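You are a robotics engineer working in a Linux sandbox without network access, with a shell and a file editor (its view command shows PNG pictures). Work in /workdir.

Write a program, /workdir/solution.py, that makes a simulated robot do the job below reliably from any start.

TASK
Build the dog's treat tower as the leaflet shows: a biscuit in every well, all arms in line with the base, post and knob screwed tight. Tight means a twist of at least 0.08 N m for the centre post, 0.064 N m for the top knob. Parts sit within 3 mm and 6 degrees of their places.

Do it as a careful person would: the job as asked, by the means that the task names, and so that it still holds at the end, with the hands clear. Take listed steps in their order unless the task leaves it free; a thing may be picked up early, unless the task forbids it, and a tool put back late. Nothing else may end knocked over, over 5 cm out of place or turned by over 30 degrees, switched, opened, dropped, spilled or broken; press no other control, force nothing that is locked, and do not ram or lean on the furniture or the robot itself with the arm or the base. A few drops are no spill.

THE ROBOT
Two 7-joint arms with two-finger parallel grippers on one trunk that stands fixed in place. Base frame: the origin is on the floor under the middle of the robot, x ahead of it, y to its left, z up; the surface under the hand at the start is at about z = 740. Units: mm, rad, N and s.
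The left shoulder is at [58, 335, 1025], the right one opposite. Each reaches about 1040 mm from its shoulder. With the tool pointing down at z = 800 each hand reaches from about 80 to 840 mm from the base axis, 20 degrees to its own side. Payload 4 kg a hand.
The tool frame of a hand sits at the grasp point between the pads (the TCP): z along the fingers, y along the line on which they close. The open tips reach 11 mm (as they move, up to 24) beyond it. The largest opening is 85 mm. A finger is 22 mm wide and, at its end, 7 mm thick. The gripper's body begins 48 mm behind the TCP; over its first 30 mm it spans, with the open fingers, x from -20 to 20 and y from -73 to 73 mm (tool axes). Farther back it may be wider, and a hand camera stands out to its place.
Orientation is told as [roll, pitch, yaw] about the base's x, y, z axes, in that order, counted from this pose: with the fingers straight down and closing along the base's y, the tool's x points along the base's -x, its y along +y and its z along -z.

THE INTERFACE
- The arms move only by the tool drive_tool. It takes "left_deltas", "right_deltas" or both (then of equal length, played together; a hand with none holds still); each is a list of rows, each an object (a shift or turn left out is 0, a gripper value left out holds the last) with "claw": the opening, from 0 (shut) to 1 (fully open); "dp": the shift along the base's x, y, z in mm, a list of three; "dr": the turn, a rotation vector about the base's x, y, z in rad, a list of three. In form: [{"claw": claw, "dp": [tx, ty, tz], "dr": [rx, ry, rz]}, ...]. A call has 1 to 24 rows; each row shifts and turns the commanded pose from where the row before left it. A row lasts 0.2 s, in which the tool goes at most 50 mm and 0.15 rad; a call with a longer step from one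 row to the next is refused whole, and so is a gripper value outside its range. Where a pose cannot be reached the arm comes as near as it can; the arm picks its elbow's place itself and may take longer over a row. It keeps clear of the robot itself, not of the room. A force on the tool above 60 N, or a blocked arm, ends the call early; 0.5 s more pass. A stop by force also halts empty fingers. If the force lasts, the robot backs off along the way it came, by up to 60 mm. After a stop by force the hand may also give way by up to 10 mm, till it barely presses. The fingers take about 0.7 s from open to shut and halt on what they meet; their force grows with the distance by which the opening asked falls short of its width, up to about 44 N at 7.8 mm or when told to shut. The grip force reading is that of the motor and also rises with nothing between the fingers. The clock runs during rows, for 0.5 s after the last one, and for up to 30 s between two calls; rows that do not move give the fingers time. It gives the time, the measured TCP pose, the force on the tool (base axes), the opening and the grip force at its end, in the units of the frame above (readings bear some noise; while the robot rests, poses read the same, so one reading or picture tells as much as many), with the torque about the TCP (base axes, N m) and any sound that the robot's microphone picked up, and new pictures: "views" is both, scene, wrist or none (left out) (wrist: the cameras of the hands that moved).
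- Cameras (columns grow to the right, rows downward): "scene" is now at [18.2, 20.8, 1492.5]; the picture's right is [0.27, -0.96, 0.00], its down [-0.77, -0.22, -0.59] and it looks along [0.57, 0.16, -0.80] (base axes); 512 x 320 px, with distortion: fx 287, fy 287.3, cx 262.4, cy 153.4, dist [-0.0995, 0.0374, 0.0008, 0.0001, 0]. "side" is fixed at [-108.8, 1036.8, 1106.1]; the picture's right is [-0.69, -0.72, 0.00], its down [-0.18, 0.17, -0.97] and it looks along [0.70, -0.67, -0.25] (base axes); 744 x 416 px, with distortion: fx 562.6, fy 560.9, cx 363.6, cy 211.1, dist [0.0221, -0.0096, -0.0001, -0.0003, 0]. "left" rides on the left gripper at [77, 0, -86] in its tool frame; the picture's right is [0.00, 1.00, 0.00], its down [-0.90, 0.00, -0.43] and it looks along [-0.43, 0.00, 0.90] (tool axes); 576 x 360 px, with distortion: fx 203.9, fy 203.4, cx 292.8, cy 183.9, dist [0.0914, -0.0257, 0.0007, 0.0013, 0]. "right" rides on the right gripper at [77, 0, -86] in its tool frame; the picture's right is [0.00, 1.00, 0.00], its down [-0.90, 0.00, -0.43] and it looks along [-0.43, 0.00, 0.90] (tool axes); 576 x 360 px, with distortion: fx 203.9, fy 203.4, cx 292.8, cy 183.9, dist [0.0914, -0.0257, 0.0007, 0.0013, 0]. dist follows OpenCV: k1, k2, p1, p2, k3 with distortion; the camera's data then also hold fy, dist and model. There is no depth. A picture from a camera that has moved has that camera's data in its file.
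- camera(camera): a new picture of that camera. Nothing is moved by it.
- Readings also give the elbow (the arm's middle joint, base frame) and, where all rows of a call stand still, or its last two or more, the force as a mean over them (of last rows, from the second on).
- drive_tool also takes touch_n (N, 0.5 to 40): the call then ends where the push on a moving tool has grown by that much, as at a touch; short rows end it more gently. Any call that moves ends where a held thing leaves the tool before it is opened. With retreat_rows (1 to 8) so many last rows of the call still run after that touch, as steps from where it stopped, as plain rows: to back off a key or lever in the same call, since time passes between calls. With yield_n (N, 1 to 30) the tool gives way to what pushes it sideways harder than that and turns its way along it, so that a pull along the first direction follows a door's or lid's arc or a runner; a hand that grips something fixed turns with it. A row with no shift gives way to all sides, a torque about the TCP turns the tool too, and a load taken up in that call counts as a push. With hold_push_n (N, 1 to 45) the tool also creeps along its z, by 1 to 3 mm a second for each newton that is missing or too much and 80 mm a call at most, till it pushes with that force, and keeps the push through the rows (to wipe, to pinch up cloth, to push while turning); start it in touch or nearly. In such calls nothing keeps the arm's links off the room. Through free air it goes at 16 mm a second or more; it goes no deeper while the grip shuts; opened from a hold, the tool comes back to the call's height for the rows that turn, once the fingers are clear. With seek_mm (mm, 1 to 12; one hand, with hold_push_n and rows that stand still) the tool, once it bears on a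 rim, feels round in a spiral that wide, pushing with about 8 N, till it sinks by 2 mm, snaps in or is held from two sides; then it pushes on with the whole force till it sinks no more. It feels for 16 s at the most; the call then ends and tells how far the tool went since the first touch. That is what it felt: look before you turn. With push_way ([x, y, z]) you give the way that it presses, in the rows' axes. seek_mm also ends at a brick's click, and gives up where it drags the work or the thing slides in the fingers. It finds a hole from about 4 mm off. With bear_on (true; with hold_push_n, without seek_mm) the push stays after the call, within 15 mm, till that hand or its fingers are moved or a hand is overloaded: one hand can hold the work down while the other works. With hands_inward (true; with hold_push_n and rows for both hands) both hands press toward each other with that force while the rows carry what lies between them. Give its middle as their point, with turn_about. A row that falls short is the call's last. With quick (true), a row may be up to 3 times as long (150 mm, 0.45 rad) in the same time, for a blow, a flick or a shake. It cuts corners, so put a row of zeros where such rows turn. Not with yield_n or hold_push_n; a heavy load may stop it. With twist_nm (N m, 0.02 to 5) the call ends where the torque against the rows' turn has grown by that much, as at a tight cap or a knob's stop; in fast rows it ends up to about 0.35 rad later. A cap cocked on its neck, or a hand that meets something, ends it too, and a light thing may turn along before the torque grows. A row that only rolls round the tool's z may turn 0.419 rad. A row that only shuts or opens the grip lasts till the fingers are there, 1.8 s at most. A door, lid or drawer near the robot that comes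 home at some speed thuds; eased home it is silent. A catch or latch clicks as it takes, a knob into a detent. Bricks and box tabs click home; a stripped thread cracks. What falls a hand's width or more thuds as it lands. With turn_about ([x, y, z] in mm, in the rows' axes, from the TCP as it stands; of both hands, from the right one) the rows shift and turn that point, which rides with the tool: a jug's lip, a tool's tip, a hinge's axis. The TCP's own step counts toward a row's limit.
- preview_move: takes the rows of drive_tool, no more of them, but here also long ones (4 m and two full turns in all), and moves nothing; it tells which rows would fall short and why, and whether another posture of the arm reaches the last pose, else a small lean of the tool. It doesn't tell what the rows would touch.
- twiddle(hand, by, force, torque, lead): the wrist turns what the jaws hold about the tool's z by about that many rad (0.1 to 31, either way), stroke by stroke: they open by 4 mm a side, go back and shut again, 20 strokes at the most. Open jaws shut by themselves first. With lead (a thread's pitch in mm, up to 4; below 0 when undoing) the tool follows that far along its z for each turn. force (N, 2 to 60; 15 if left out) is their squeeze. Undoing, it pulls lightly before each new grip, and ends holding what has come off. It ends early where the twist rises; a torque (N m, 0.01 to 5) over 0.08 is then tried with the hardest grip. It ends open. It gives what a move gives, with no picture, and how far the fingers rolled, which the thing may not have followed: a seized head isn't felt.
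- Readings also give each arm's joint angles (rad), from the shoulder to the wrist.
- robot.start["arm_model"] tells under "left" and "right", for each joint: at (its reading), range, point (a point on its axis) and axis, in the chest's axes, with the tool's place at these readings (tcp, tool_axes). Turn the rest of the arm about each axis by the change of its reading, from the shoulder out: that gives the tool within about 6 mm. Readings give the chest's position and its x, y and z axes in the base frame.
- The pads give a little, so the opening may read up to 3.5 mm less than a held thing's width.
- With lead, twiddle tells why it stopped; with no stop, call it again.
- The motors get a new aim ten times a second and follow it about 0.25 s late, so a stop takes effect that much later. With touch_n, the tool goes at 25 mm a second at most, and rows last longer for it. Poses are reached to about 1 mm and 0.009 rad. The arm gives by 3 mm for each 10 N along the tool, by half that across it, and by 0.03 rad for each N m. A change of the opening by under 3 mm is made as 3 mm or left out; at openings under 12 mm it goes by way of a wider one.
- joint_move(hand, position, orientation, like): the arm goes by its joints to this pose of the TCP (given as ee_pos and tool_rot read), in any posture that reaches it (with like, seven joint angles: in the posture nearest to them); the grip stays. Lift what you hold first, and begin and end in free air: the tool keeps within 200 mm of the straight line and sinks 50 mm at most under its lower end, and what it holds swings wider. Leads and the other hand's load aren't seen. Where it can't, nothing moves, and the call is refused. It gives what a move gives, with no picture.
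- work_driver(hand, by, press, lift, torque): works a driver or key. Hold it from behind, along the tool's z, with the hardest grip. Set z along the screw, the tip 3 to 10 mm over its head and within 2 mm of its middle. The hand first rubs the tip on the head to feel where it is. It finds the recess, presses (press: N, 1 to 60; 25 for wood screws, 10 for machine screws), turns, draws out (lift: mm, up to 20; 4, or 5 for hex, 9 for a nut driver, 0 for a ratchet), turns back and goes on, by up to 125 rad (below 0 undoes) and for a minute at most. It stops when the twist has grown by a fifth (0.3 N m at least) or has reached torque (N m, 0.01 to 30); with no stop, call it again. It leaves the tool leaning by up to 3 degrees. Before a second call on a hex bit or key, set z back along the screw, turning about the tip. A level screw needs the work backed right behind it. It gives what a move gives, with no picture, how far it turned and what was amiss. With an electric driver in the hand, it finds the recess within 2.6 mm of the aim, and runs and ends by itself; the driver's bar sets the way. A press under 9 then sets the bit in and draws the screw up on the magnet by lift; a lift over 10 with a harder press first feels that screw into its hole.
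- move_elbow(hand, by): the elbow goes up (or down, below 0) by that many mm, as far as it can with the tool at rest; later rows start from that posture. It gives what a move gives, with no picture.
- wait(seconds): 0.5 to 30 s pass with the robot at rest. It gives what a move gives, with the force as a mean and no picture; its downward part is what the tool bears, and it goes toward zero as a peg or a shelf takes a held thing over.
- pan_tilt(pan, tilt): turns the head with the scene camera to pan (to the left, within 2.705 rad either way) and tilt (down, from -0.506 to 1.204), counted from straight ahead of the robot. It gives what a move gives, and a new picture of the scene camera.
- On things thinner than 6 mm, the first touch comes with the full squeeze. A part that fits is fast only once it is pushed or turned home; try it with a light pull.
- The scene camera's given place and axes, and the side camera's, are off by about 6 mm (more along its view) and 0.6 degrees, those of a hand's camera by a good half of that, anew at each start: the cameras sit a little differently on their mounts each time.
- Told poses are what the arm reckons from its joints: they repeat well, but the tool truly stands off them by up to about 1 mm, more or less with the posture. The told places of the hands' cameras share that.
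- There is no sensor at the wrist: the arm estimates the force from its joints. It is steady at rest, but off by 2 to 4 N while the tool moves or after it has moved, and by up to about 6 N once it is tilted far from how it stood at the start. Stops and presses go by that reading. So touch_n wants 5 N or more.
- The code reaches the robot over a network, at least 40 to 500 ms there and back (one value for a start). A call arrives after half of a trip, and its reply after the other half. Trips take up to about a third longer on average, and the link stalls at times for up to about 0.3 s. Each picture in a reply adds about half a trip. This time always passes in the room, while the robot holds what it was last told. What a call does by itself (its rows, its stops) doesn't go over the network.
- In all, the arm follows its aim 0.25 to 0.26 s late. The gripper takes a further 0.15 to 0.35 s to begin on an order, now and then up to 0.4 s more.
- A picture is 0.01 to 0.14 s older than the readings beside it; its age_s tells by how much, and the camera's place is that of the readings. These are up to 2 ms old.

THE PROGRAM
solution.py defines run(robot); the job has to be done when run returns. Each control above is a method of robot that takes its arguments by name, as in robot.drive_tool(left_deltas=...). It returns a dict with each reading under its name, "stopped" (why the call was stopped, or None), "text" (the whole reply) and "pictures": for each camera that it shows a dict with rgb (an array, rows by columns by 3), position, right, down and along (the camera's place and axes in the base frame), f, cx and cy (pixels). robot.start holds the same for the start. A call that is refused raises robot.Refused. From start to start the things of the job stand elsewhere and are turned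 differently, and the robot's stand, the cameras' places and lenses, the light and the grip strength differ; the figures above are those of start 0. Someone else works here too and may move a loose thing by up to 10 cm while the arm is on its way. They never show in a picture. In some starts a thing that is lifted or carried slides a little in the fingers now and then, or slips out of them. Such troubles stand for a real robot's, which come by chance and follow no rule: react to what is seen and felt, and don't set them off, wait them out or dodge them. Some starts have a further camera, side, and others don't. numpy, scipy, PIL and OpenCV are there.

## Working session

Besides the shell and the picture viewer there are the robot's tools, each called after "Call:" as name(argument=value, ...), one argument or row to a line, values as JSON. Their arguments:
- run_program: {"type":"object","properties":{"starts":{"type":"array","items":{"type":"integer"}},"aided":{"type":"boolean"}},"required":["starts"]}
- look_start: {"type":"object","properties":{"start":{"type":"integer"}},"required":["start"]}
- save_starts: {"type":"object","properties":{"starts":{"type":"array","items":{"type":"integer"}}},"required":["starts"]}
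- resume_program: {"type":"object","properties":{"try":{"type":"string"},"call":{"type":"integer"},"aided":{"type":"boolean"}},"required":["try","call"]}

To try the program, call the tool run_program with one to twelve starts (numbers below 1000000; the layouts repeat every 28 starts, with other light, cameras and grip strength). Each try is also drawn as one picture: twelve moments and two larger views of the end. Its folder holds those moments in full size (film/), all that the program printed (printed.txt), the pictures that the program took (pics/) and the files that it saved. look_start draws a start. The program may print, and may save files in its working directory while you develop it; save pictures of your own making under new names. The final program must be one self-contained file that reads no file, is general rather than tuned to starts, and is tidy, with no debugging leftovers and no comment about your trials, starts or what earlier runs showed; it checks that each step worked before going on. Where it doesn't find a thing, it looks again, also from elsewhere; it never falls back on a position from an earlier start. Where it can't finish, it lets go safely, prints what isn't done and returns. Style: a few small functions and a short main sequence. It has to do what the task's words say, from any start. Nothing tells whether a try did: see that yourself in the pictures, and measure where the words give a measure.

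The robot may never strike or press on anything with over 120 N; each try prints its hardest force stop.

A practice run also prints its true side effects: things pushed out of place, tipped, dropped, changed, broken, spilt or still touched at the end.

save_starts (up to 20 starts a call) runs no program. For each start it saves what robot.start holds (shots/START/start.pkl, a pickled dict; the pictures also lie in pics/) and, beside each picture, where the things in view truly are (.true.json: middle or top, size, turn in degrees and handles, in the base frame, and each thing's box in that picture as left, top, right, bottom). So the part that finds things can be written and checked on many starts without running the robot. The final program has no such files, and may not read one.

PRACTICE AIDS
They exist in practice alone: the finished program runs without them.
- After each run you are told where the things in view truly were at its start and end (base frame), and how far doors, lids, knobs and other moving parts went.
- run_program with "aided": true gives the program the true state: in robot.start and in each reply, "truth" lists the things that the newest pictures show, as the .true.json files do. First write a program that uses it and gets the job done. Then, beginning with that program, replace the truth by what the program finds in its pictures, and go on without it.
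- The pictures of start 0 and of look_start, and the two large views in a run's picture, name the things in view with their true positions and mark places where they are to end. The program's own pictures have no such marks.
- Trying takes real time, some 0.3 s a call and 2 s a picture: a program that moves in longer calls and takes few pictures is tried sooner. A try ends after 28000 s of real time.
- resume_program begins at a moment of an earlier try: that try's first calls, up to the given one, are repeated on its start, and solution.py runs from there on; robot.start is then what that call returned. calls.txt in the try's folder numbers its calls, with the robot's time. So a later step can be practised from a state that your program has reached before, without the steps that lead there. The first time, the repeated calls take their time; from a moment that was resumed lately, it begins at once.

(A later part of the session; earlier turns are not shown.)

```bash
cd /workdir; sed -n '9,400p' runs/018_start9/printed.txt | grep -v -e '\] over' -e '\] grip' | cut -c1-140 | head -150
```

```text
[41 75] ===== putting on the centre post
[46 82] grasp centre post [ 706. -295. 744.] [-1.2 -3.08 0.  99. ]
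[50 88] hover centre post 0.85 [-1.8 -0.1 0. ] T[-0.0, -0.4, 0.0] 0 0.38
[57 100] load centre post 0.76 [-0.55 -0.53 0.08 0.  -0.  0.  0.36] T[0.1, 0.5, -0.1] 0
[57 100] tower 192 [ 0.3 -0.5] 0.001 T[1.2, -0.2, 0.0] -0.2 0
[60 103] load centre post 0.64 [ 0.05 -0.01 0.15 0.  -0.  0.  0.36] T[0.1, 0.8, -0.4] 0
[62 106] rim -1.4
[65 109] feel [ 0.2 -0.4] -2.8 [-3.1 0.1 7.1]
[71 116] tower 185 [0.6 1.2] 0.006 T[0.8, 1.1, 0.0] 0.1 0
[71 116] seen centre post 1.0 [-0.5 0.3] 0.0 T[0.5, 1.2, 0.0] 0
[71 116] ===== tightening the centre post
[75 123] tower 238 [-0.2 -0.4] -0.001 T[0.6, 0.7, 0.0] 0.1 0
[115 209] tower 249 [-0.5 0.5] -0.001 T[0.1, 0.2, 0.0] -0.0 0
[115 209] short 0 -0.04 -0.0 [([577.0, 103.0, 813.0], -61.0)]
[121 216] tower 246 [-0.2 0.2] -0.042 T[0.4, -0.4, 0.0] -0.4 0
[121 216] short 1 0.14 -0.04 [([576.0, 103.0, 813.0], -63.0)]
[123 222] ===== putting on the blue tier
[128 227] grasp blue tier [604. 579. 740.] [-0.44 4.41 0.35 8.71]
[132 233] hover blue tier 0.97 [ 0.5 -0.3 0. ] T[1.3, 0.7, 0.0] 0.0 0 0.07
[141 246] load blue tier 0.95 [-0.12 0.2 -0.02 -0.  -0.  0.  0.22] T[0.5, 0.6, 0.2] -0.7 0
[141 246] tower 91 [-1.2 0.8] -0.002 T[-0.8, 0.3, 0.0] -0.5 0
[144 250] load blue tier 0.95 [ 0.06 0.06 0.11 0.  0.  -0.  0.16] T[0.0, 0.1, 0.5] -0.2 0
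[148 257] down 0.0 [ 0.4 -1.9 6.8]
[153 264] tower 126 [0.3 0.3] 0.004 T[-0.5, 0.7, 0.0] -0.3 0
[153 264] seen blue tier 0.98 [0. 0.6] 0.1 T[-0.5, 1.3, 0.0] -0.2 0
[154 267] ===== putting on the biscuit
[159 274] grasp biscuit [601. -47. 744.] [-1.1 -2.65 0.1 12.28]
[159 274] grasp biscuit [561. -52. 744.] [-1.09 -2.63 0.1 11.94]
[159 274] grasp biscuit [521. -57. 744.] [-1.09 -2.6  0.1 11.95]
[163 280] hover biscuit 0.62 [0.6 0.4 0. ] T[1.7, 0.2, 0.0] 0 -0.2
[170 289] load biscuit 0.72 [ 1.36 -0.54 -0.33 0.  0.  0.  -0.43] T[0.5, 0.9, -0.2] 0
[170 289] tower 345 [ 1.1 -0.3] 0.002 T[0.6, 0.3, 0.0] -0.2 0
[173 292] load biscuit 0.48 [-1.14 -0.05 -0.29 0.  -0.  0.  -0.11] T[1.2, 1.0, -0.9] 0
[182 304] tower 258 [0.1 0.9] 0.003 T[0.6, 1.2, 0.0] -0.0 0
[182 304] seen biscuit 0.81 [ 0.3 -1.2] 0.0 T[1.0, 0.8, 0.0] 0
[182 304] ===== putting on the biscuit
[185 306] grasp biscuit [562. -52. 744.] [-1.2 -2.63 0.  11.98]
[185 306] grasp biscuit [522. -56. 744.] [-1.2 -2.6  0.  12.62]
[185 306] grasp biscuit [ 608. -103. 744.] [-1.2 -2.74 0.  12.15]
[189 312] hover biscuit 0.63 [-0.2 0.4 0. ] T[0.7, 0.0, 0.0] 0 -0.38
[196 323] load biscuit 0.88 [ 1.88 -0.31 -0.39 0.  0.  0.  -0.55] T[1.3, -1.4, -0.8] 1
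[196 323] tower 336 [-0.2 -0.6] -0.002 T[0.5, 0.6, 0.0] -0.1 0
[199 326] load biscuit 0.79 [ 0.2 -0.16 -0.78 0.  0.  0.  -0.63] T[1.9, -1.3, -1.6] 1
[208 337] tower 269 [0.2 0.6] 0.001 T[0.7, 1.2, 0.0] -0.1 0
[208 337] seen biscuit 0.7 [-0.2 2. ] 0.0 T[1.7, 1.0, 0.0] 0
[208 337] ===== putting on the biscuit
[211 341] grasp biscuit [522. -57. 744.] [-1.2 -2.6  0.  12.19]
[211 341] grasp biscuit [ 608. -103. 744.] [-1.2 -2.74 0.  12.56]
[211 341] grasp biscuit [ 568. -108. 744.] [-1.2 -2.72 0.  11.97]
[215 347] hover biscuit 0.67 [0.7 0.4 0. ] T[1.3, 0.2, 0.0] 0 -0.27
[222 356] load biscuit 0.48 [-0.41 0.01 -0.18 0.  -0.  0.  -0.08] T[1.3, 0.6, -0.0] 0
[222 356] tower 331 [ 0.3 -1.2] 0.0 T[1.0, 0.1, 0.0] -0.1 0
[225 358] load biscuit 0.48 [ 0.54 -0.05 -0.13 0.  0.  0.  -0.17] T[1.2, 1.2, 0.2] 0
[232 366] tower 264 [-0.3 1. ] 0.0 T[0.6, 1.1, 0.0] -0.1 0
[232 366] seen biscuit 1.0 [-1.1 -0.5] 0.0 T[-0.6, 1.1, 0.0] 0
[233 370] ===== putting on the yellow tier
[238 374] grasp yellow tier [549. 329. 740.] [-0.76 2.21 0.35 20.57]
[242 380] hover yellow tier 0.97 [-0.1 -0.3 0. ] T[-0.3, 1.0, 0.0] -0.6 0 0.04
[249 390] load yellow tier 0.96 [-0.56 0.21 0.06 -0.  -0.  -0.01 0.1 ] T[-0.1, 0.4, 0.3] 0.0 0
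[249 390] tower 94 [-1.5 -0.4] 0.0 T[-0.9, 0.7, 0.0] -0.1 0
[252 393] load yellow tier 0.96 [ 0.01 -0.01 -0.01 -0.  0.  -0.  0.08] T[0.2, 0.8, -0.0] -0.0 0
[255 400] down 0.4 [ 0.2 -1.2 4.8]
[260 406] tower 98 [0. 0.7] -0.01 T[-0.8, 1.4, 0.0] -0.7 0
[260 406] seen yellow tier 0.88 [-0.4 -0. ] 0.7 T[-0.2, 1.3, 0.0] 0.1 0
[261 409] ===== putting on the biscuit
[264 413] grasp biscuit [ 608. -103. 744.] [-1.05 -2.74 0.15 12.46]
[264 413] grasp biscuit [ 569. -108. 744.] [-1.05 -2.72 0.15 12.46]
[264 413] grasp biscuit [ 529. -113. 744.] [-1.04 -2.7  0.15 11.93]
[268 419] hover biscuit 0.68 [-0.1 1.  0. ] T[1.1, 0.5, 0.0] 0 -0.53
[275 428] load biscuit 0.64 [ 0.92 -0.29 -0.5  0.  -0.  0.  -0.52] T[1.0, 0.5, 0.5] 0
[275 428] tower 305 [ 1.1 -1.5] 0.012 T[0.3, -0.1, 0.0] 0.0 0
[278 432] load biscuit 0.52 [-1.02 -0.18 -0.22 0.  -0.  0.  -0.09] T[2.4, 1.0, -0.1] 0
[286 441] tower 256 [0.3 0.9] -0.001 T[0.6, 0.8, 0.0] 0.0 0
[286 441] seen biscuit 0.81 [-0.5 -1.9] 0.0 T[0.2, -0.2, 20.0] 0
[286 441] ===== putting on the biscuit
[289 444] grasp biscuit [ 569. -108. 744.] [-1.2 -2.72 0.  12.7 ]
[289 444] grasp biscuit [ 529. -113. 744.] [-1.18 -2.9  0.  13.28]
[289 444] grasp biscuit [ 615. -159. 744.] [-1.2 -2.84 0.  18.82]
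[293 449] hover biscuit 0.65 [-0.4 0.4 0. ] T[0.7, 0.3, 0.0] 0 -0.47
[302 462] load biscuit 0.83 [ 1.93 -0.23 -0.53 0.  0.01 0.  -0.67] T[1.7, -1.1, -0.5] 0
[302 462] tower 310 [-0.1 -0.7] 0.001 T[0.5, 0.1, 0.0] 0.1 0
[305 465] load biscuit 0.88 [-0.04 -0.08 -0.84 0.  0.  0.  -0.64] T[1.3, -1.7, -1.3] 1
[313 475] tower 252 [0.3 0.9] -0.001 T[0.8, 1.0, 0.0] 0.0 0
[313 475] seen biscuit 0.59 [0.7 2.7] 0.0 T[1.5, 0.4, 0.0] 0
[313 475] ===== putting on the biscuit
[316 478] grasp biscuit [ 529. -113. 744.] [-1.2 -2.7 0. 12.1]
[316 478] grasp biscuit [ 615. -159. 744.] [-1.2 -2.84 0.  18.72]
[316 478] grasp biscuit [ 576. -164. 744.] [-1.2 -2.82 0.  18.25]
[320 484] hover biscuit 0.6 [-0.3 -0.1 0. ] T[0.7, 0.4, 0.0] 0 -0.5
[327 493] load biscuit 0.6 [-0.49 -0.11 -0.29 0.  0.  0.  -0.16] T[1.0, 0.6, -0.5] 0
[327 493] tower 311 [-0.1 -1. ] -0.0 T[0.6, 0.0, 0.0] -0.0 0
[330 496] load biscuit 0.52 [-0.08 -0.19 -0.12 0.  -0.  0.  -0.08] T[0.2, 0.1, 50.3] 0
[339 507] tower 254 [0.2 0.8] -0.0 T[0.8, 0.8, 0.0] -0.0 0
[339 507] seen biscuit 0.96 [-1.3 -1.3] 0.0 T[-0.5, 0.0, 20.0] 0
[340 511] ===== putting on the red tier
[345 518] grasp red tier [782. 360. 740.] [-0.8  2.72 0.35 99. ]
[349 523] hover red tier 0.97 [-0.1 -0.9 0. ] T[0.3, -0.3, 0.0] -0.6 0 0.09
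[356 532] load red tier 0.95 [-0.29 -0.28 0.15 -0.  0.  -0.  -0.12] T[0.0, 0.6, 0.0] -0.9 0
[356 532] tower 117 [-2. -0.4] -0.003 T[-1.2, 0.4, 0.0] -0.2 0
[359 536] load red tier 0.94 [ 0.03 0.11 -0.21 -0.  0.  -0.  0.23] T[0.3, 0.5, -0.1] -0.4 0
[363 542] down -0.2 [ 0.2 -0.3 3.1]
[368 548] tower 93 [0.5 0.4] -0.006 T[-0.7, 0.8, 0.0] -0.5 0
[368 548] seen red tier 0.91 [-0.5 -0.1] 0.5 T[-0.7, 1.1, 0.0] -0.0 0
[369 552] ===== putting on the biscuit
[372 556] grasp biscuit [ 616. -159. 744.] [-1.05 -2.84 0.15 17.91]
[372 556] grasp biscuit [ 576. -164. 744.] [-1.05 -2.82 0.15 17.12]
[372 556] grasp biscuit [ 536. -168. 744.] [-1.05 -2.81 0.15 17.16]
[376 562] hover biscuit 0.88 [-0.7 1.1 0. ] T[0.8, 0.6, 0.0] 0 -0.52
[385 572] load biscuit 0.71 [ 0.77 -0.43 -0.43 0.  -0.  0.  -0.46] T[0.1, -0.1, -0.5] 0
[385 572] tower 280 [ 0.9 -1.2] 0.009 T[0.2, -0.4, 0.0] 0.0 0
[388 575] load biscuit 0.36 [-0.73 -0.63 -0.48 0.  -0.  0.  -0.35] T[0.6, 1.1, -0.9] 0
[395 584] tower 252 [0.5 0.8] -0.001 T[0.7, 0.5, 0.0] -0.0 0
[395 584] seen biscuit 0.81 [ 0.4 -1.1] 0.0 T[1.3, 0.2, 0.0] 0
[395 584] ===== putting on the biscuit
[398 588] grasp biscuit [ 575. -164. 744.] [-1.2 -2.82 0.  17.85]
[398 588] grasp biscuit [ 536. -169. 744.] [-1.2 -2.81 0.  17.48]
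[402 594] hover biscuit 0.74 [0.5 0.5 0. ] T[1.5, 0.6, 0.0] 0 -0.53
[410 607] load biscuit 0.92 [ 1.51 -0.35 -0.5  0.  0.  0.  -0.59] T[1.5, -1.3, -0.3] 0
[410 607] tower 282 [-0.2 -0.8] 0.002 T[0.5, -0.3, 0.0] 0.1 0
[413 610] load biscuit 0.71 [ 0.55 -0.21 -0.54 0.  0.  0.  -0.5 ] T[1.7, -1.3, -1.0] 0
[422 622] tower 262 [0.1 1. ] -0.002 T[0.6, 0.7, 0.0] -0.0 0
[422 622] seen biscuit 0.57 [-0.3 0.1] 0.0 T[1.5, 0.4, 0.0] 0
[422 622] ===== putting on the biscuit
[425 625] grasp biscuit [ 536. -168. 744.] [-1.2 -2.81 0.  99. ]
[429 630] hover biscuit 0.77 [ 0.2 -0.1 0. ] T[0.8, 0.4, 0.0] 0 -0.49
[436 641] load biscuit 0.4 [-0.06 0.32 -0.34 0.  0.  0.  -0.25] T[1.1, 0.5, -0.7] 0
[436 641] tower 290 [-0.2 -1.2] -0.001 T[0.4, -0.5, 0.0] -0.1 0
[439 644] load biscuit 0.58 [ 0.84 0.49 -0.33 0.  0.  0.  -0.37] T[0.3, -1.1, 71.2] 0
[446 652] tower 253 [0.6 1.1] -0.0 T[1.0, 0.6, 0.0] -0.1 0
[446 652] seen biscuit 0.8 [-4.1 2.9] 0.0 T[-2.2, 3.1, 0.0] 0
[446 652] ===== putting on the green cover
[451 659] grasp green cover [ 772. -133. 740.] [-0.75 -3.84 0.35 50.45]
[455 665] hover green cover 0.97 [-0.7 0.2 0. ] T[1.0, 0.0, 0.0] 0.1 0 0.48
[462 676] load green cover 0.94 [-0.22 -0.08 0.03 0.01 0.01 -0.01 0.13] T[1.0, -0.4, 0.1] 0.0 0
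[462 676] tower 91 [-0. -1.3] 0.002 T[1.0, -0.7, 0.0] 0.0 0
[465 679] load green cover 0.91 [-0.01 -0.24 -0.07 0.  -0.  -0.  0.35] T[0.3, -0.2, 0.2] -0.0 0
[468 684] down 18.6 [-2.5 -0.1 -0.5]
[470 684] load green cover 0.91 [ 0.  -0.  -0.04 0.  0.  -0.  0.37] T[1.0, -1.0, 0.0] -1.0 0
[474 689] down 20.1 [-2.3 -0.8 1.5]
[476 690] load green cover 0.93 [-0.02 0.02 0.03 -0.  -0.  -0.  0.37] T[0.6, -0.2, -0.2] -1.0 0
[479 694] down 20.4 [-2.6 -0.2 2.1]
[481 695] load green cover 0.9 [ 0.02 -0.02 0.1  0.  0.  0.  0.33] T[0.4, -0.1, 0.4] -1.0 1
[483 698] down -0.5 [-0.9 -1.2 2.2]
[488 704] tower 91 [-0.2 1.8] -0.013 T[0.8, 1.0, 0.0] -0.7 0
[488 704] seen green cover 0.91 [-0.1 0.3] 0.9 T[1.1, 0.9, 0.0] -0.9 0
[488 704] ===== putting on the spacer ring
[495 711] grasp spacer ring [ 848. -281. 740.] [-0.85 -3.07 0.35 84.31]
[499 715] hover spacer ring 1.0 [-1.6 0.2 0. ] T[0.5, -0.2, 0.0] 0 0.33
[508 729] load spacer ring 1.0 [-0.01 -0.46 0.15 0.  0.  0.  0.11] T[0.0, 0.7, 1.6] 0
[508 729] tower 214 [-0.6 -0.7] 0.016 T[0.2, 0.3, 0.0] 0.2 0
```

View /workdir/runs/018_start9/film.png

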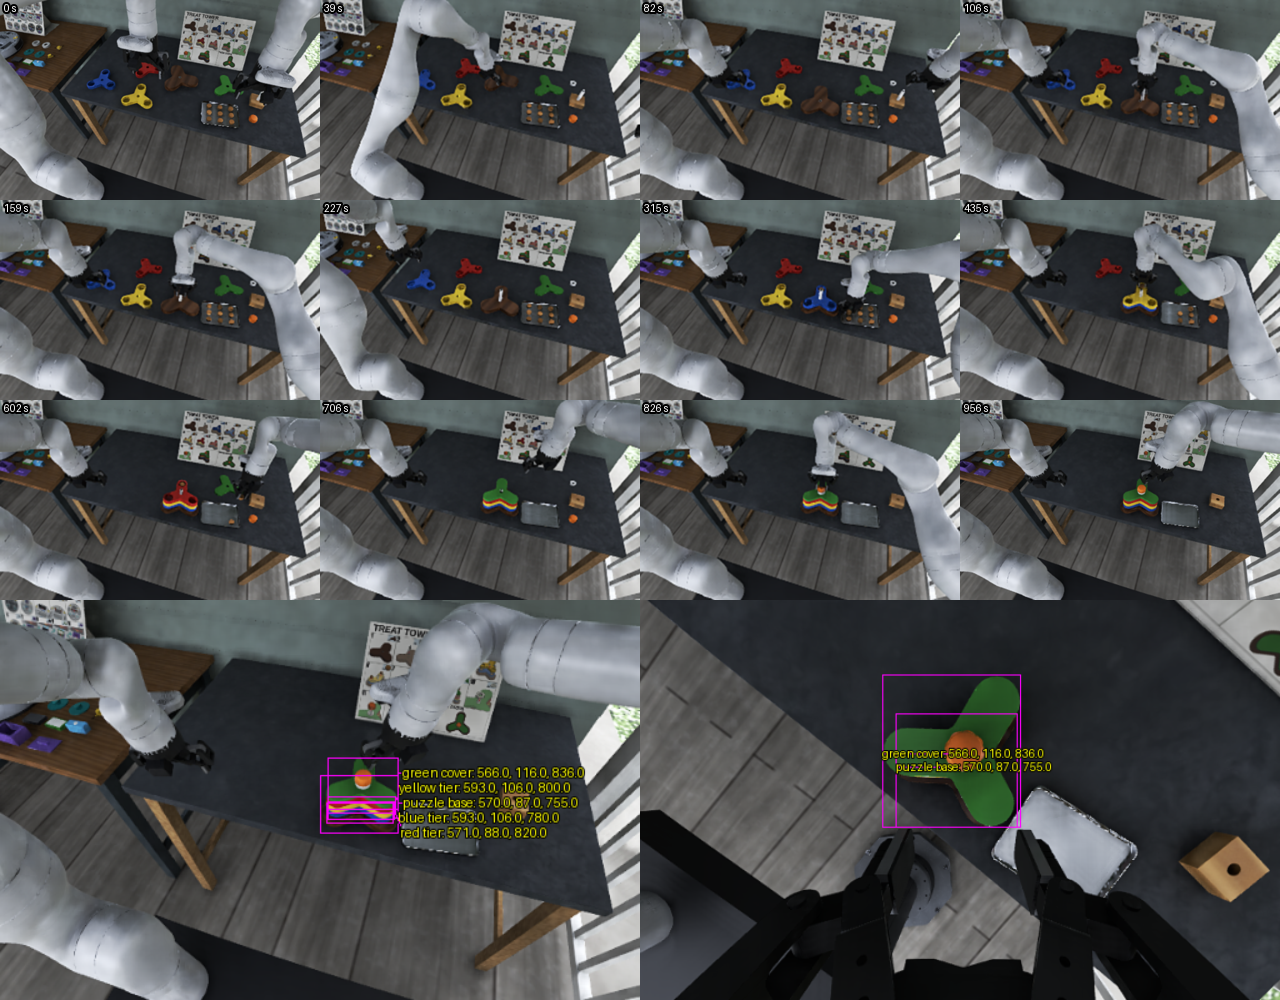

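```bash
cd /workdir && head -8 runs/018_start9/printed.txt | cut -c1-160; grep -h "top k" runs/012_start0/printed.txt | head -8 | cut -c1-200; grep -n -e 'over' -e down runs/018_start9/printed.txt | sed -n '1,24p' | cut -c1-60 | paste - - ; ls runs/018_start9/pics/*.png | sed 's/.*\///;s/.png//' | tr '\n' ' '
```

```text
[2 6] ===== setting up the base
[14 28] calib [-2.559 4.956 -0.013 0.   0.  -0.003 -3.062 0.51 -0.274 -0.01  0.003 0.002 -0.095] 0.9821627647714605 rms 0.35
[16 33] slide [744. 145. 740.] (array([-180., -40.,  0.]), -0.5)
[16 33] grasp base [744. 145. 740.] [-0.82 2.59 0.35 67.86]
[20 38] hover base 0.97 [-0.5 -0.2 0. ] T[-0.1, 0.4, 0.0] -0.7 0 -0.18
[23 43] grip 71.9 31.6 [-0.5 -0.3 0.4]
[27 54] ===== measuring the base
[41 75] calib [-1.822 -2.27 -0.06  0.   0.   0.002 -0.066 3.008 -1.644 -0.001 0.003 0.001 0.045] 0.9552572706935123 rms 0.45
5:[20 38] hover base 0.97 [-0.5 -0.2 0. ] T[-0.1, 0.4, 0.0] 	11:[50 88] hover centre post 0.85 [-1.8 -0.1 0. ] T[-0.0, -0
28:[132 233] hover blue tier 0.97 [ 0.5 -0.3 0. ] T[1.3, 0.7	33:[147 253] over [0. 0.2]
34:[148 257] down 0.0 [ 0.4 -1.9 6.8]	41:[163 280] hover biscuit 0.62 [0.6 0.4 0. ] T[1.7, 0.2, 0.
52:[189 312] hover biscuit 0.63 [-0.2 0.4 0. ] T[0.7, 0.0, 0	63:[215 347] hover biscuit 0.67 [0.7 0.4 0. ] T[1.3, 0.2, 0.
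72:[242 380] hover yellow tier 0.97 [-0.1 -0.3 0. ] T[-0.3, 	77:[254 395] over [0.2 0.2]
78:[255 400] down 0.4 [ 0.2 -1.2 4.8]	85:[268 419] hover biscuit 0.68 [-0.1 1.  0. ] T[1.1, 0.5, 0
96:[293 449] hover biscuit 0.65 [-0.4 0.4 0. ] T[0.7, 0.3, 0	107:[320 484] hover biscuit 0.6 [-0.3 -0.1 0. ] T[0.7, 0.4, 
116:[349 523] hover red tier 0.97 [-0.1 -0.9 0. ] T[0.3, -0.	121:[362 539] over [-0.4 0.2]
122:[363 542] down -0.2 [ 0.2 -0.3 3.1]	129:[376 562] hover biscuit 0.88 [-0.7 1.1 0. ] T[0.8, 0.6, 
139:[402 594] hover biscuit 0.74 [0.5 0.5 0. ] T[1.5, 0.6, 0	148:[429 630] hover biscuit 0.77 [ 0.2 -0.1 0. ] T[0.8, 0.4,
155:[446 652] ===== putting on the green cover	156:[451 659] grasp green cover [ 772. -133. 740.] [-0.75 -3
157:[455 665] hover green cover 0.97 [-0.7 0.2 0. ] T[1.0, 0	159:[462 676] load green cover 0.94 [-0.22 -0.08 0.03 0.01 0
000_left 000_right 000_scene 000_side 007_left 009_left 013_left 016_left 018_left 021_left 025_left 038_right 042_right 044_right 048_right 051_right 055_right 058_right 063_right 072_right 075_right 088_right 093_right 141_right 148_right 153_left 156_left 160_left 170_left 173_left 183_left 188_right 190_right 194_right 202_right 205_right 215_right 218_right 222_right 230_right 233_right 243_right 246_right 250_right 258_right 261_right 268_right 273_left 275_left 279_left 286_left 290_left 298_left 303_right 307_right 314_right 317_right 326_right 329_right 333_right 343_right 346_right 354_right 357_right 361_right 369_right 372_right 381_right 386_left 388_left 392_left 399_left 402_left 412_left 416_right 420_right 430_right 433_right 440_right 443_right 447_right 456_right 459_right 468_right 471_right 475_right 483_right 486_right 493_right 496_right 498_right 502_right 510_right 513_right 518_right 524_right 529_right 536_right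 540_right 542_right 544_right 548_right 557_right 560_right 564_right 570_right 575_right 579_right 583_right 593_right 596_right 598_right 602_right 610_right 613_right 623_right 626_right 677_right 683_right 689_right 694_right 698_right 
```

```bash
cd /workdir && cat src/a_parts.py src/b_vision.py
```

```text
"""Builds the dog's treat tower with two arms and their hand cameras. Units: mm, rad, N."""
from collections import namedtuple

import cv2
import numpy as np
from scipy.spatial import cKDTree
from scipy.spatial.transform import Rotation

TABLE = 740.0
UP = np.array([0.0, 0.0, 1.0])
THIRD = 2 * np.pi / 3
MOUNT = np.array([76.9, 0.0, -85.8])                # hand camera in the tool frame
MOUNT_AXES = np.array([[0, 1, 0], [-0.9025, 0, -0.4307], [-0.4307, 0, 0.9025]]).T


class Failed(Exception):
    """A step that could not be done."""


# ---------------------------------------------------------------- geometry

def unit(angle):
    return np.array([np.cos(angle), np.sin(angle), 0.0])


def wrap(angle, period=2 * np.pi):
    return (angle + period / 2) % period - period / 2


def gap(a, b):
    """Distance on the table."""
    return np.hypot(a[0] - b[0], a[1] - b[1])


def at_height(point, z):
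    return np.array([point[0], point[1], z], float)


def frame(axes, origin):
    pose = np.eye(4)
    pose[:3, :3], pose[:3, 3] = axes, origin
    return pose


def nudge(values):
    """The pose of a shift and a rotation vector."""
    return frame(Rotation.from_rotvec(values[3:6]).as_matrix(), values[:3])


def level_pose(origin, yaw=0.0):
    return nudge([*origin, 0, 0, yaw])


def tool_pose(origin, yaw, tilt, roll=0.0):
    """A positive tilt raises the camera's side of the hand."""
    return frame(Rotation.from_euler("xyz", [roll, tilt, yaw]).as_matrix() * [-1, 1, -1], origin)


def place_of(pose):
    return pose[:3, 3]


def yaw_of(pose):
    return np.arctan2(pose[1, 0], pose[0, 0])


def transform(pose, points):
    return points @ pose[:3, :3].T + pose[:3, 3]


# ---------------------------------------------------------------- shapes

def rings(*sections, centre=(0, 0, 0)):
    """Points round a convex body that has these (radius, height) sections."""
    circle = np.array([unit(a) for a in np.linspace(0, 2 * np.pi, 40, endpoint=False)])
    return np.vstack([circle * r + UP * z + centre for r, z in sections])


def star(length, radius, height):
    """Three round-ended arms, the first along x."""
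    end = (radius, 0), (radius, height)
    return [np.vstack([rings(*end), rings(*end, centre=unit(k * THIRD) * length)]) for k in range(3)]


def box(xs, ys, zs):
    return np.array([[x, y, z] for x in xs for y in ys for z in zs], float)


def finger_reach(opening):
    """How far the fingertips stand beyond the TCP."""
    return np.sqrt(57 ** 2 - (opening / 2 - 6) ** 2) - 33


def finger_shape(opening):
    """Convex pieces of the pads and their links, in the tool frame."""
    y, tip = opening / 2, finger_reach(opening)
    pad = np.vstack([box((-11, 11), (y, y + 7), (tip,)), box((-11, 11), (y, y + 12), (tip - 38,))])
    link = np.vstack([box((-17, 17), (y + 3, y + 24), (tip - 44,)), box((-20, 20), (14, y + 32), (-78,))])
    return [pad, link, pad * [1, -1, 1], link * [1, -1, 1]]


def hand_points(opening):
    """Points all over the fingers, the gripper's body and the camera, in the tool frame."""
    pieces = finger_shape(opening) + [box((-45, 45), (-45, 45), (-78, -160)), box((45, 102), (-25, 25), (-68, -120))]
    return np.unique([a + t * (b - a) for piece in pieces for a in piece for b in piece for t in (0.25, 0.5, 1)], axis=0)


def shaft(bottom):
    """The white length of the post from this height above its lower end."""
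    return [rings((8, bottom), (8, 89), (7, 90))]


# A part's origin is the middle of its underside; its shape is a list of convex pieces.
Part = namedtuple("Part", "name colour shape height width arm")
BASE = Part("base", "wood", star(72, 36, 30), 30, 72, 72)
BLUE = Part("blue tier", "blue", star(66, 27, 20), 20, 54, 66)
YELLOW = BLUE._replace(name="yellow tier", colour="yellow")
RED = BLUE._replace(name="red tier", colour="red")
COVER = Part("green cover", "green", star(66, 27, 12), 12, 54, 66)
BISCUIT = Part("biscuit", "biscuit", [rings((13, 0), (13, 13))], 13, 26, 0)
RING = Part("spacer ring", "white", [rings((18, 0), (18, 10))], 10, 36, 0)
KNOB = Part("top knob", "orange", [rings((20.3, 0), (20.3, 18)), rings((19, 18), (17, 24))], 24, 42, 0)
POST = Part("centre post", "white", shaft(8), 102, 16, 0)
HOLDER = Part("post holder", "biscuit", [rings((42, 0), (42, 28))], 28, 84, 0)

# Ranges of hue (degrees), saturation and brightness (the table's is 1).
COLOURS = {
    "table": ((-60, 300), (0, 0.36), (0.3, 1.7)),
    "white": ((-60, 300), (0, 0.22), (1.7, 99)),
    "wood": ((4, 40), (0.17, 0.75), (0.3, 2.6)),
    "biscuit": ((19, 39), (0.38, 0.8), (1.3, 99)),
    "orange": ((8, 36), (0.6, 1), (1.0, 99)),
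    "yellow": ((41, 66), (0.42, 1), (0.7, 99)),
    "green": ((85, 160), (0.22, 1), (0.4, 99)),
    "blue": ((205, 245), (0.48, 1), (0.4, 99)),
    "red": ((-25, 9), (0.48, 1), (0.4, 99)),
}


# ---------------------------------------------------------------- seeing

class View:
    """A hand camera's picture, with the camera's pose and the pixels that nothing hides."""

    def __init__(self, picture, opening, mount_error, table_colour=None):
        self.lens = picture
        told = frame(np.array([picture[k] for k in ("right", "down", "along")]).T, picture["position"])
        self.camera = told @ mount_error
        self.tool = told @ np.linalg.inv(frame(MOUNT_AXES, MOUNT))
        self.rgb = np.asarray(picture["rgb"], np.float32)
        self.free = np.ones(self.rgb.shape[:2], np.float32)
        self.hide(finger_shape(opening), self.tool)
        self.table_colour = self.commonest_colour() if table_colour is None else table_colour
        balanced = cv2.GaussianBlur(self.rgb, (0, 0), 0.7) / self.table_colour * [0.93, 0.97, 1.1]
        self.hsv = cv2.cvtColor(balanced.astype(np.float32), cv2.COLOR_RGB2HSV)
        self.hsv[..., 0] = (self.hsv[..., 0] + 60) % 360 - 60

    def commonest_colour(self):
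        """The colour of the bare table, by which the picture's white balance is set."""
        pixels = self.project(table_grid((690, 30), 220, 6.0, TABLE))
        colours = sample(cv2.blur(self.rgb, (3, 3)), pixels)[sample(self.free, pixels) > 0.9] + 1
        tones = np.log(colours) - 0.8 * np.log(colours).mean(axis=1, keepdims=True)
        alike = cKDTree(tones).query_ball_point(tones, 0.07)
        return np.median(colours[max(alike, key=len)], axis=0)

    def mask(self, colour):
        low, high = np.array(COLOURS[colour]).T
        return np.all((self.hsv >= low) & (self.hsv <= high), axis=2).astype(np.float32)

    def rays(self, points):
        local = transform(np.linalg.inv(self.camera), points)
        return local[..., :2] / np.maximum(local[..., 2:], 5.0)

    def project(self, points):
        x, y = np.moveaxis(self.rays(points), -1, 0)
        k1, k2, p1, p2, _ = self.lens["dist"]
        r = np.minimum(x * x + y * y, 3.0)
        gain = 1 + k1 * r + k2 * r * r
        u = x * gain + 2 * p1 * x * y + p2 * (r + 2 * x * x)
        v = y * gain + 2 * p2 * x * y + p1 * (r + 2 * y * y)
        return np.stack([self.lens["cx"] + self.lens["f"] * u, self.lens["cy"] + self.lens["fy"] * v], -1)

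    def contour(self, piece):
        """Points on the outline of a convex piece, and the outline's direction there."""
        rays = self.rays(piece).astype(np.float32)
        order = cv2.convexHull(rays, returnPoints=False).ravel()
        order = np.append(order, order[0])
        run = np.append(0, np.cumsum(np.linalg.norm(np.diff(rays[order], axis=0), axis=1))) * self.lens["f"]
        marks = np.linspace(0, run[-1], int(np.clip(run[-1] / 2.5, 24, 400)), endpoint=False)
        points, ahead = (np.array([np.interp(m, run, c) for c in piece[order].T]).T for m in (marks, marks + 0.1))
        return points, ahead

    def silhouette(self, shape, pose):
        image = np.zeros(self.free.shape, np.uint8)
        for piece in shape:
            pixels = np.clip(self.project(self.contour(transform(pose, piece))[0]), -9999, 9999)
            cv2.fillPoly(image, [np.round(pixels * 16).astype(np.int32)], 1, shift=4)
        return image

    def hide(self, shape, pose):
        """Leaves out the pixels that this body covers."""
        self.free *= 1 - cv2.dilate(self.silhouette(shape, pose), np.ones((7, 7), np.uint8))

    def plan(self, image, grid):
        """The image as it lies on a grid of points."""
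        return sample(image * self.free, self.project(grid))


def sample(image, pixels):
    return cv2.remap(image, pixels.astype(np.float32), None, cv2.INTER_LINEAR)


def table_grid(centre, half, step, z):
    ticks = np.arange(-half, half + step / 2, step)
    xs, ys = np.meshgrid(centre[0] + ticks, centre[1] + ticks, indexing="ij")
    return np.stack([xs, ys, np.full_like(xs, z)], -1)


def rim_distance(part, offsets, yaw):
    """How far these points, counted from the part's middle, lie outside its footprint."""
    distances = []
    for k in range(3):
        way = unit(yaw + k * THIRD)[:2]
        along = np.clip(offsets[..., :2] @ way, 0, part.arm)
        distances.append(np.linalg.norm(offsets[..., :2] - along[..., None] * way, axis=-1))
    return np.min(distances, axis=0) - part.width / 2


def search(view, part, centre, half, z):
    """Scores and rough poses of the part at height z, the best first, by matching its footprint."""
    step = 4.0 if part.arm else 2.0
    grid = table_grid(centre, half, step, z + part.height / 2)
    seen = view.plan(view.mask(part.colour), grid)
    offsets = table_grid((0, 0), 4 * np.ceil((part.arm + part.width / 2 + 16) / 4), step, 0)
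    yaws, scores = np.arange(0, THIRD if part.arm else 0.01, 0.1), []
    for yaw in yaws:
        rim = rim_distance(part, offsets, yaw)
        bore = rim < -12 if part is RING else np.zeros(rim.shape, bool)
        inside, outside = (rim < -1) & ~bore, (rim > 5) & (rim < 13)
        kernel = inside / inside.sum() - outside / outside.sum() - 0.3 * bore / max(bore.sum(), 1)
        scores.append(cv2.filter2D(seen, -1, kernel.astype(np.float32), borderType=cv2.BORDER_CONSTANT))
    best, matches = np.max(scores, axis=0), []
    while best.max() > 0.4 and len(matches) < 14:
        i, j = np.unravel_index(best.argmax(), best.shape)
        yaw = yaws[np.argmax([score[i, j] for score in scores])]
        matches.append((best[i, j], level_pose(at_height(grid[i, j], z), yaw)))
        best[np.linalg.norm(grid - grid[i, j], axis=-1) < 0.8 * part.width + part.arm] = 0
    return matches


def edges(view, part, pose, mask, span):
    """The part's visible outline: its points, their normals in the picture, where the
    picture has the edge of the part's colour along each, and how clear that edge is."""
    contours = [view.contour(transform(pose, piece)) for piece in part.shape]
    points, ahead = (np.vstack(c) for c in zip(*contours))
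    pixels = view.project(points)
    normals = (view.project(ahead) - pixels)[:, ::-1] * [1, -1]
    normals /= np.linalg.norm(normals, axis=1, keepdims=True) + 1e-9
    clear = view.free * (1 - view.silhouette(part.shape, pose))
    keep = sample(clear, (pixels + 2.5 * normals)[:, None])[:, 0] > 0.9
    if not keep.any():
        return points[keep], normals[keep], pixels[keep], np.zeros(0)
    points, pixels, normals = points[keep], pixels[keep], normals[keep]
    steps = np.arange(-span - 4, span + 4.1, 0.5)
    lines = pixels[:, None] + steps[:, None] * normals[:, None]
    member = cv2.blur(sample(mask, lines), (5, 1))
    colours = cv2.GaussianBlur(sample(view.rgb, lines), (7, 1), 1.2)
    slope = np.linalg.norm(colours[:, 9:-7] - colours[:, 7:-9], axis=2)
    change = np.clip(member[:, 3:-13] - member[:, 13:-3], 0, 1) * (sample(view.free, lines)[:, 8:-8] > 0.9)
    peak = np.clip((slope * change ** 2).argmax(axis=1), 1, slope.shape[1] - 2)
    rows = np.arange(len(peak))
    a, b, c = (slope[rows, peak + k] for k in (-1, 0, 1))
    shift = steps[8 + peak] + np.clip(0.25 * (c - a) / np.maximum(2 * b - a - c, 1e-3), -0.75, 0.75)
    return points, normals, pixels + shift[:, None] * normals, change[rows, peak] * np.minimum(b / 8, 1)


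def fit(views, parts, start, spread, mount_spread=(0,) * 6):
    """Fits the outlines of parts that share one pose to the pictures. The spreads tell how far
    that pose (in its own axes) and the camera may be off."""
    scale = np.array([*spread, *mount_spread, 0.4])
    values, loose = np.zeros(13), np.flatnonzero(scale)
    pairs = [(view, part, view.mask(part.colour)) for view in views for part in parts]
    cameras = [view.camera for view in views]

    def pose_for(trial):
        for view, camera in zip(views, cameras):
            view.camera = camera @ nudge(trial[6:12])
        return start @ nudge(trial)

    def misses(trial):
        move = pose_for(trial) @ np.linalg.inv(pose)
        return np.concatenate([((found - view.project(transform(move, points))) * normals).sum(axis=1) - trial[12]
                               for (view, _, _), (points, normals, found, _) in zip(pairs, outlines)])

    for span in (12, 12, 8, 5, 3, 2, 2):
        pose = pose_for(values)
        outlines = [edges(view, part, pose, mask, span) for view, part, mask in pairs]
        clarity = np.concatenate([outline[3] for outline in outlines])
        for _ in range(3):
            miss = misses(values)
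            slopes = np.array([(miss - misses(values + 0.01 * scale * np.eye(13)[k])) / 0.01 for k in loose])
            weighted = slopes * clarity / (1 + (miss * 4 / span) ** 2)
            step = np.linalg.solve(weighted @ slopes.T + np.eye(len(loose)),
                                   weighted @ miss - values[loose] / scale[loose])
            values[loose] += step * scale[loose]
    good = np.sum((np.abs(misses(values)) < 1.3) & (clarity > 0.3))
    pose_for(np.zeros(13))
    fit.last = values, miss, clarity  # DBG
    return Fit(start @ nudge(values), good / max(len(clarity), 20), good, nudge(values[6:12]))


# The pose found, the share and the number of outline points that agree, and the camera's correction.
Fit = namedtuple("Fit", "pose share points mount")
ON_TABLE = (8, 8, 0, 0, 0, 0.1)


def spot(view, part, centre, half):
    """Poses of such parts that lie loose in the picture, the clearest first."""
    floor = TABLE + (4 if part is BISCUIT or part is POST else 0)
    model = POST._replace(shape=shaft(24)) if part is POST else part
    rated = []
    for score, pose in search(view, HOLDER if part is POST else part, centre, half, TABLE):
        found = fit([view], [model], level_pose(at_height(place_of(pose), floor), yaw_of(pose)), ON_TABLE)
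        spot.log.append((score, found.share, found.pose))  # DBG
        if score + found.share > (1.52 if part is BISCUIT else 1.15) and 350 < place_of(found.pose)[0] < 1050:
            rated.append((score + found.share, found.pose))
    return [pose for _, pose in sorted(rated, key=lambda pair: -pair[0])]
spot.log = []  # DBG


def clutter(view, centre, half):
    """Points round the centre where the picture shows something other than bare table."""
    grid = table_grid(centre, half, 4.0, TABLE + 10)
    return grid[view.plan(1 - view.mask("table"), grid) > 0.5]
```

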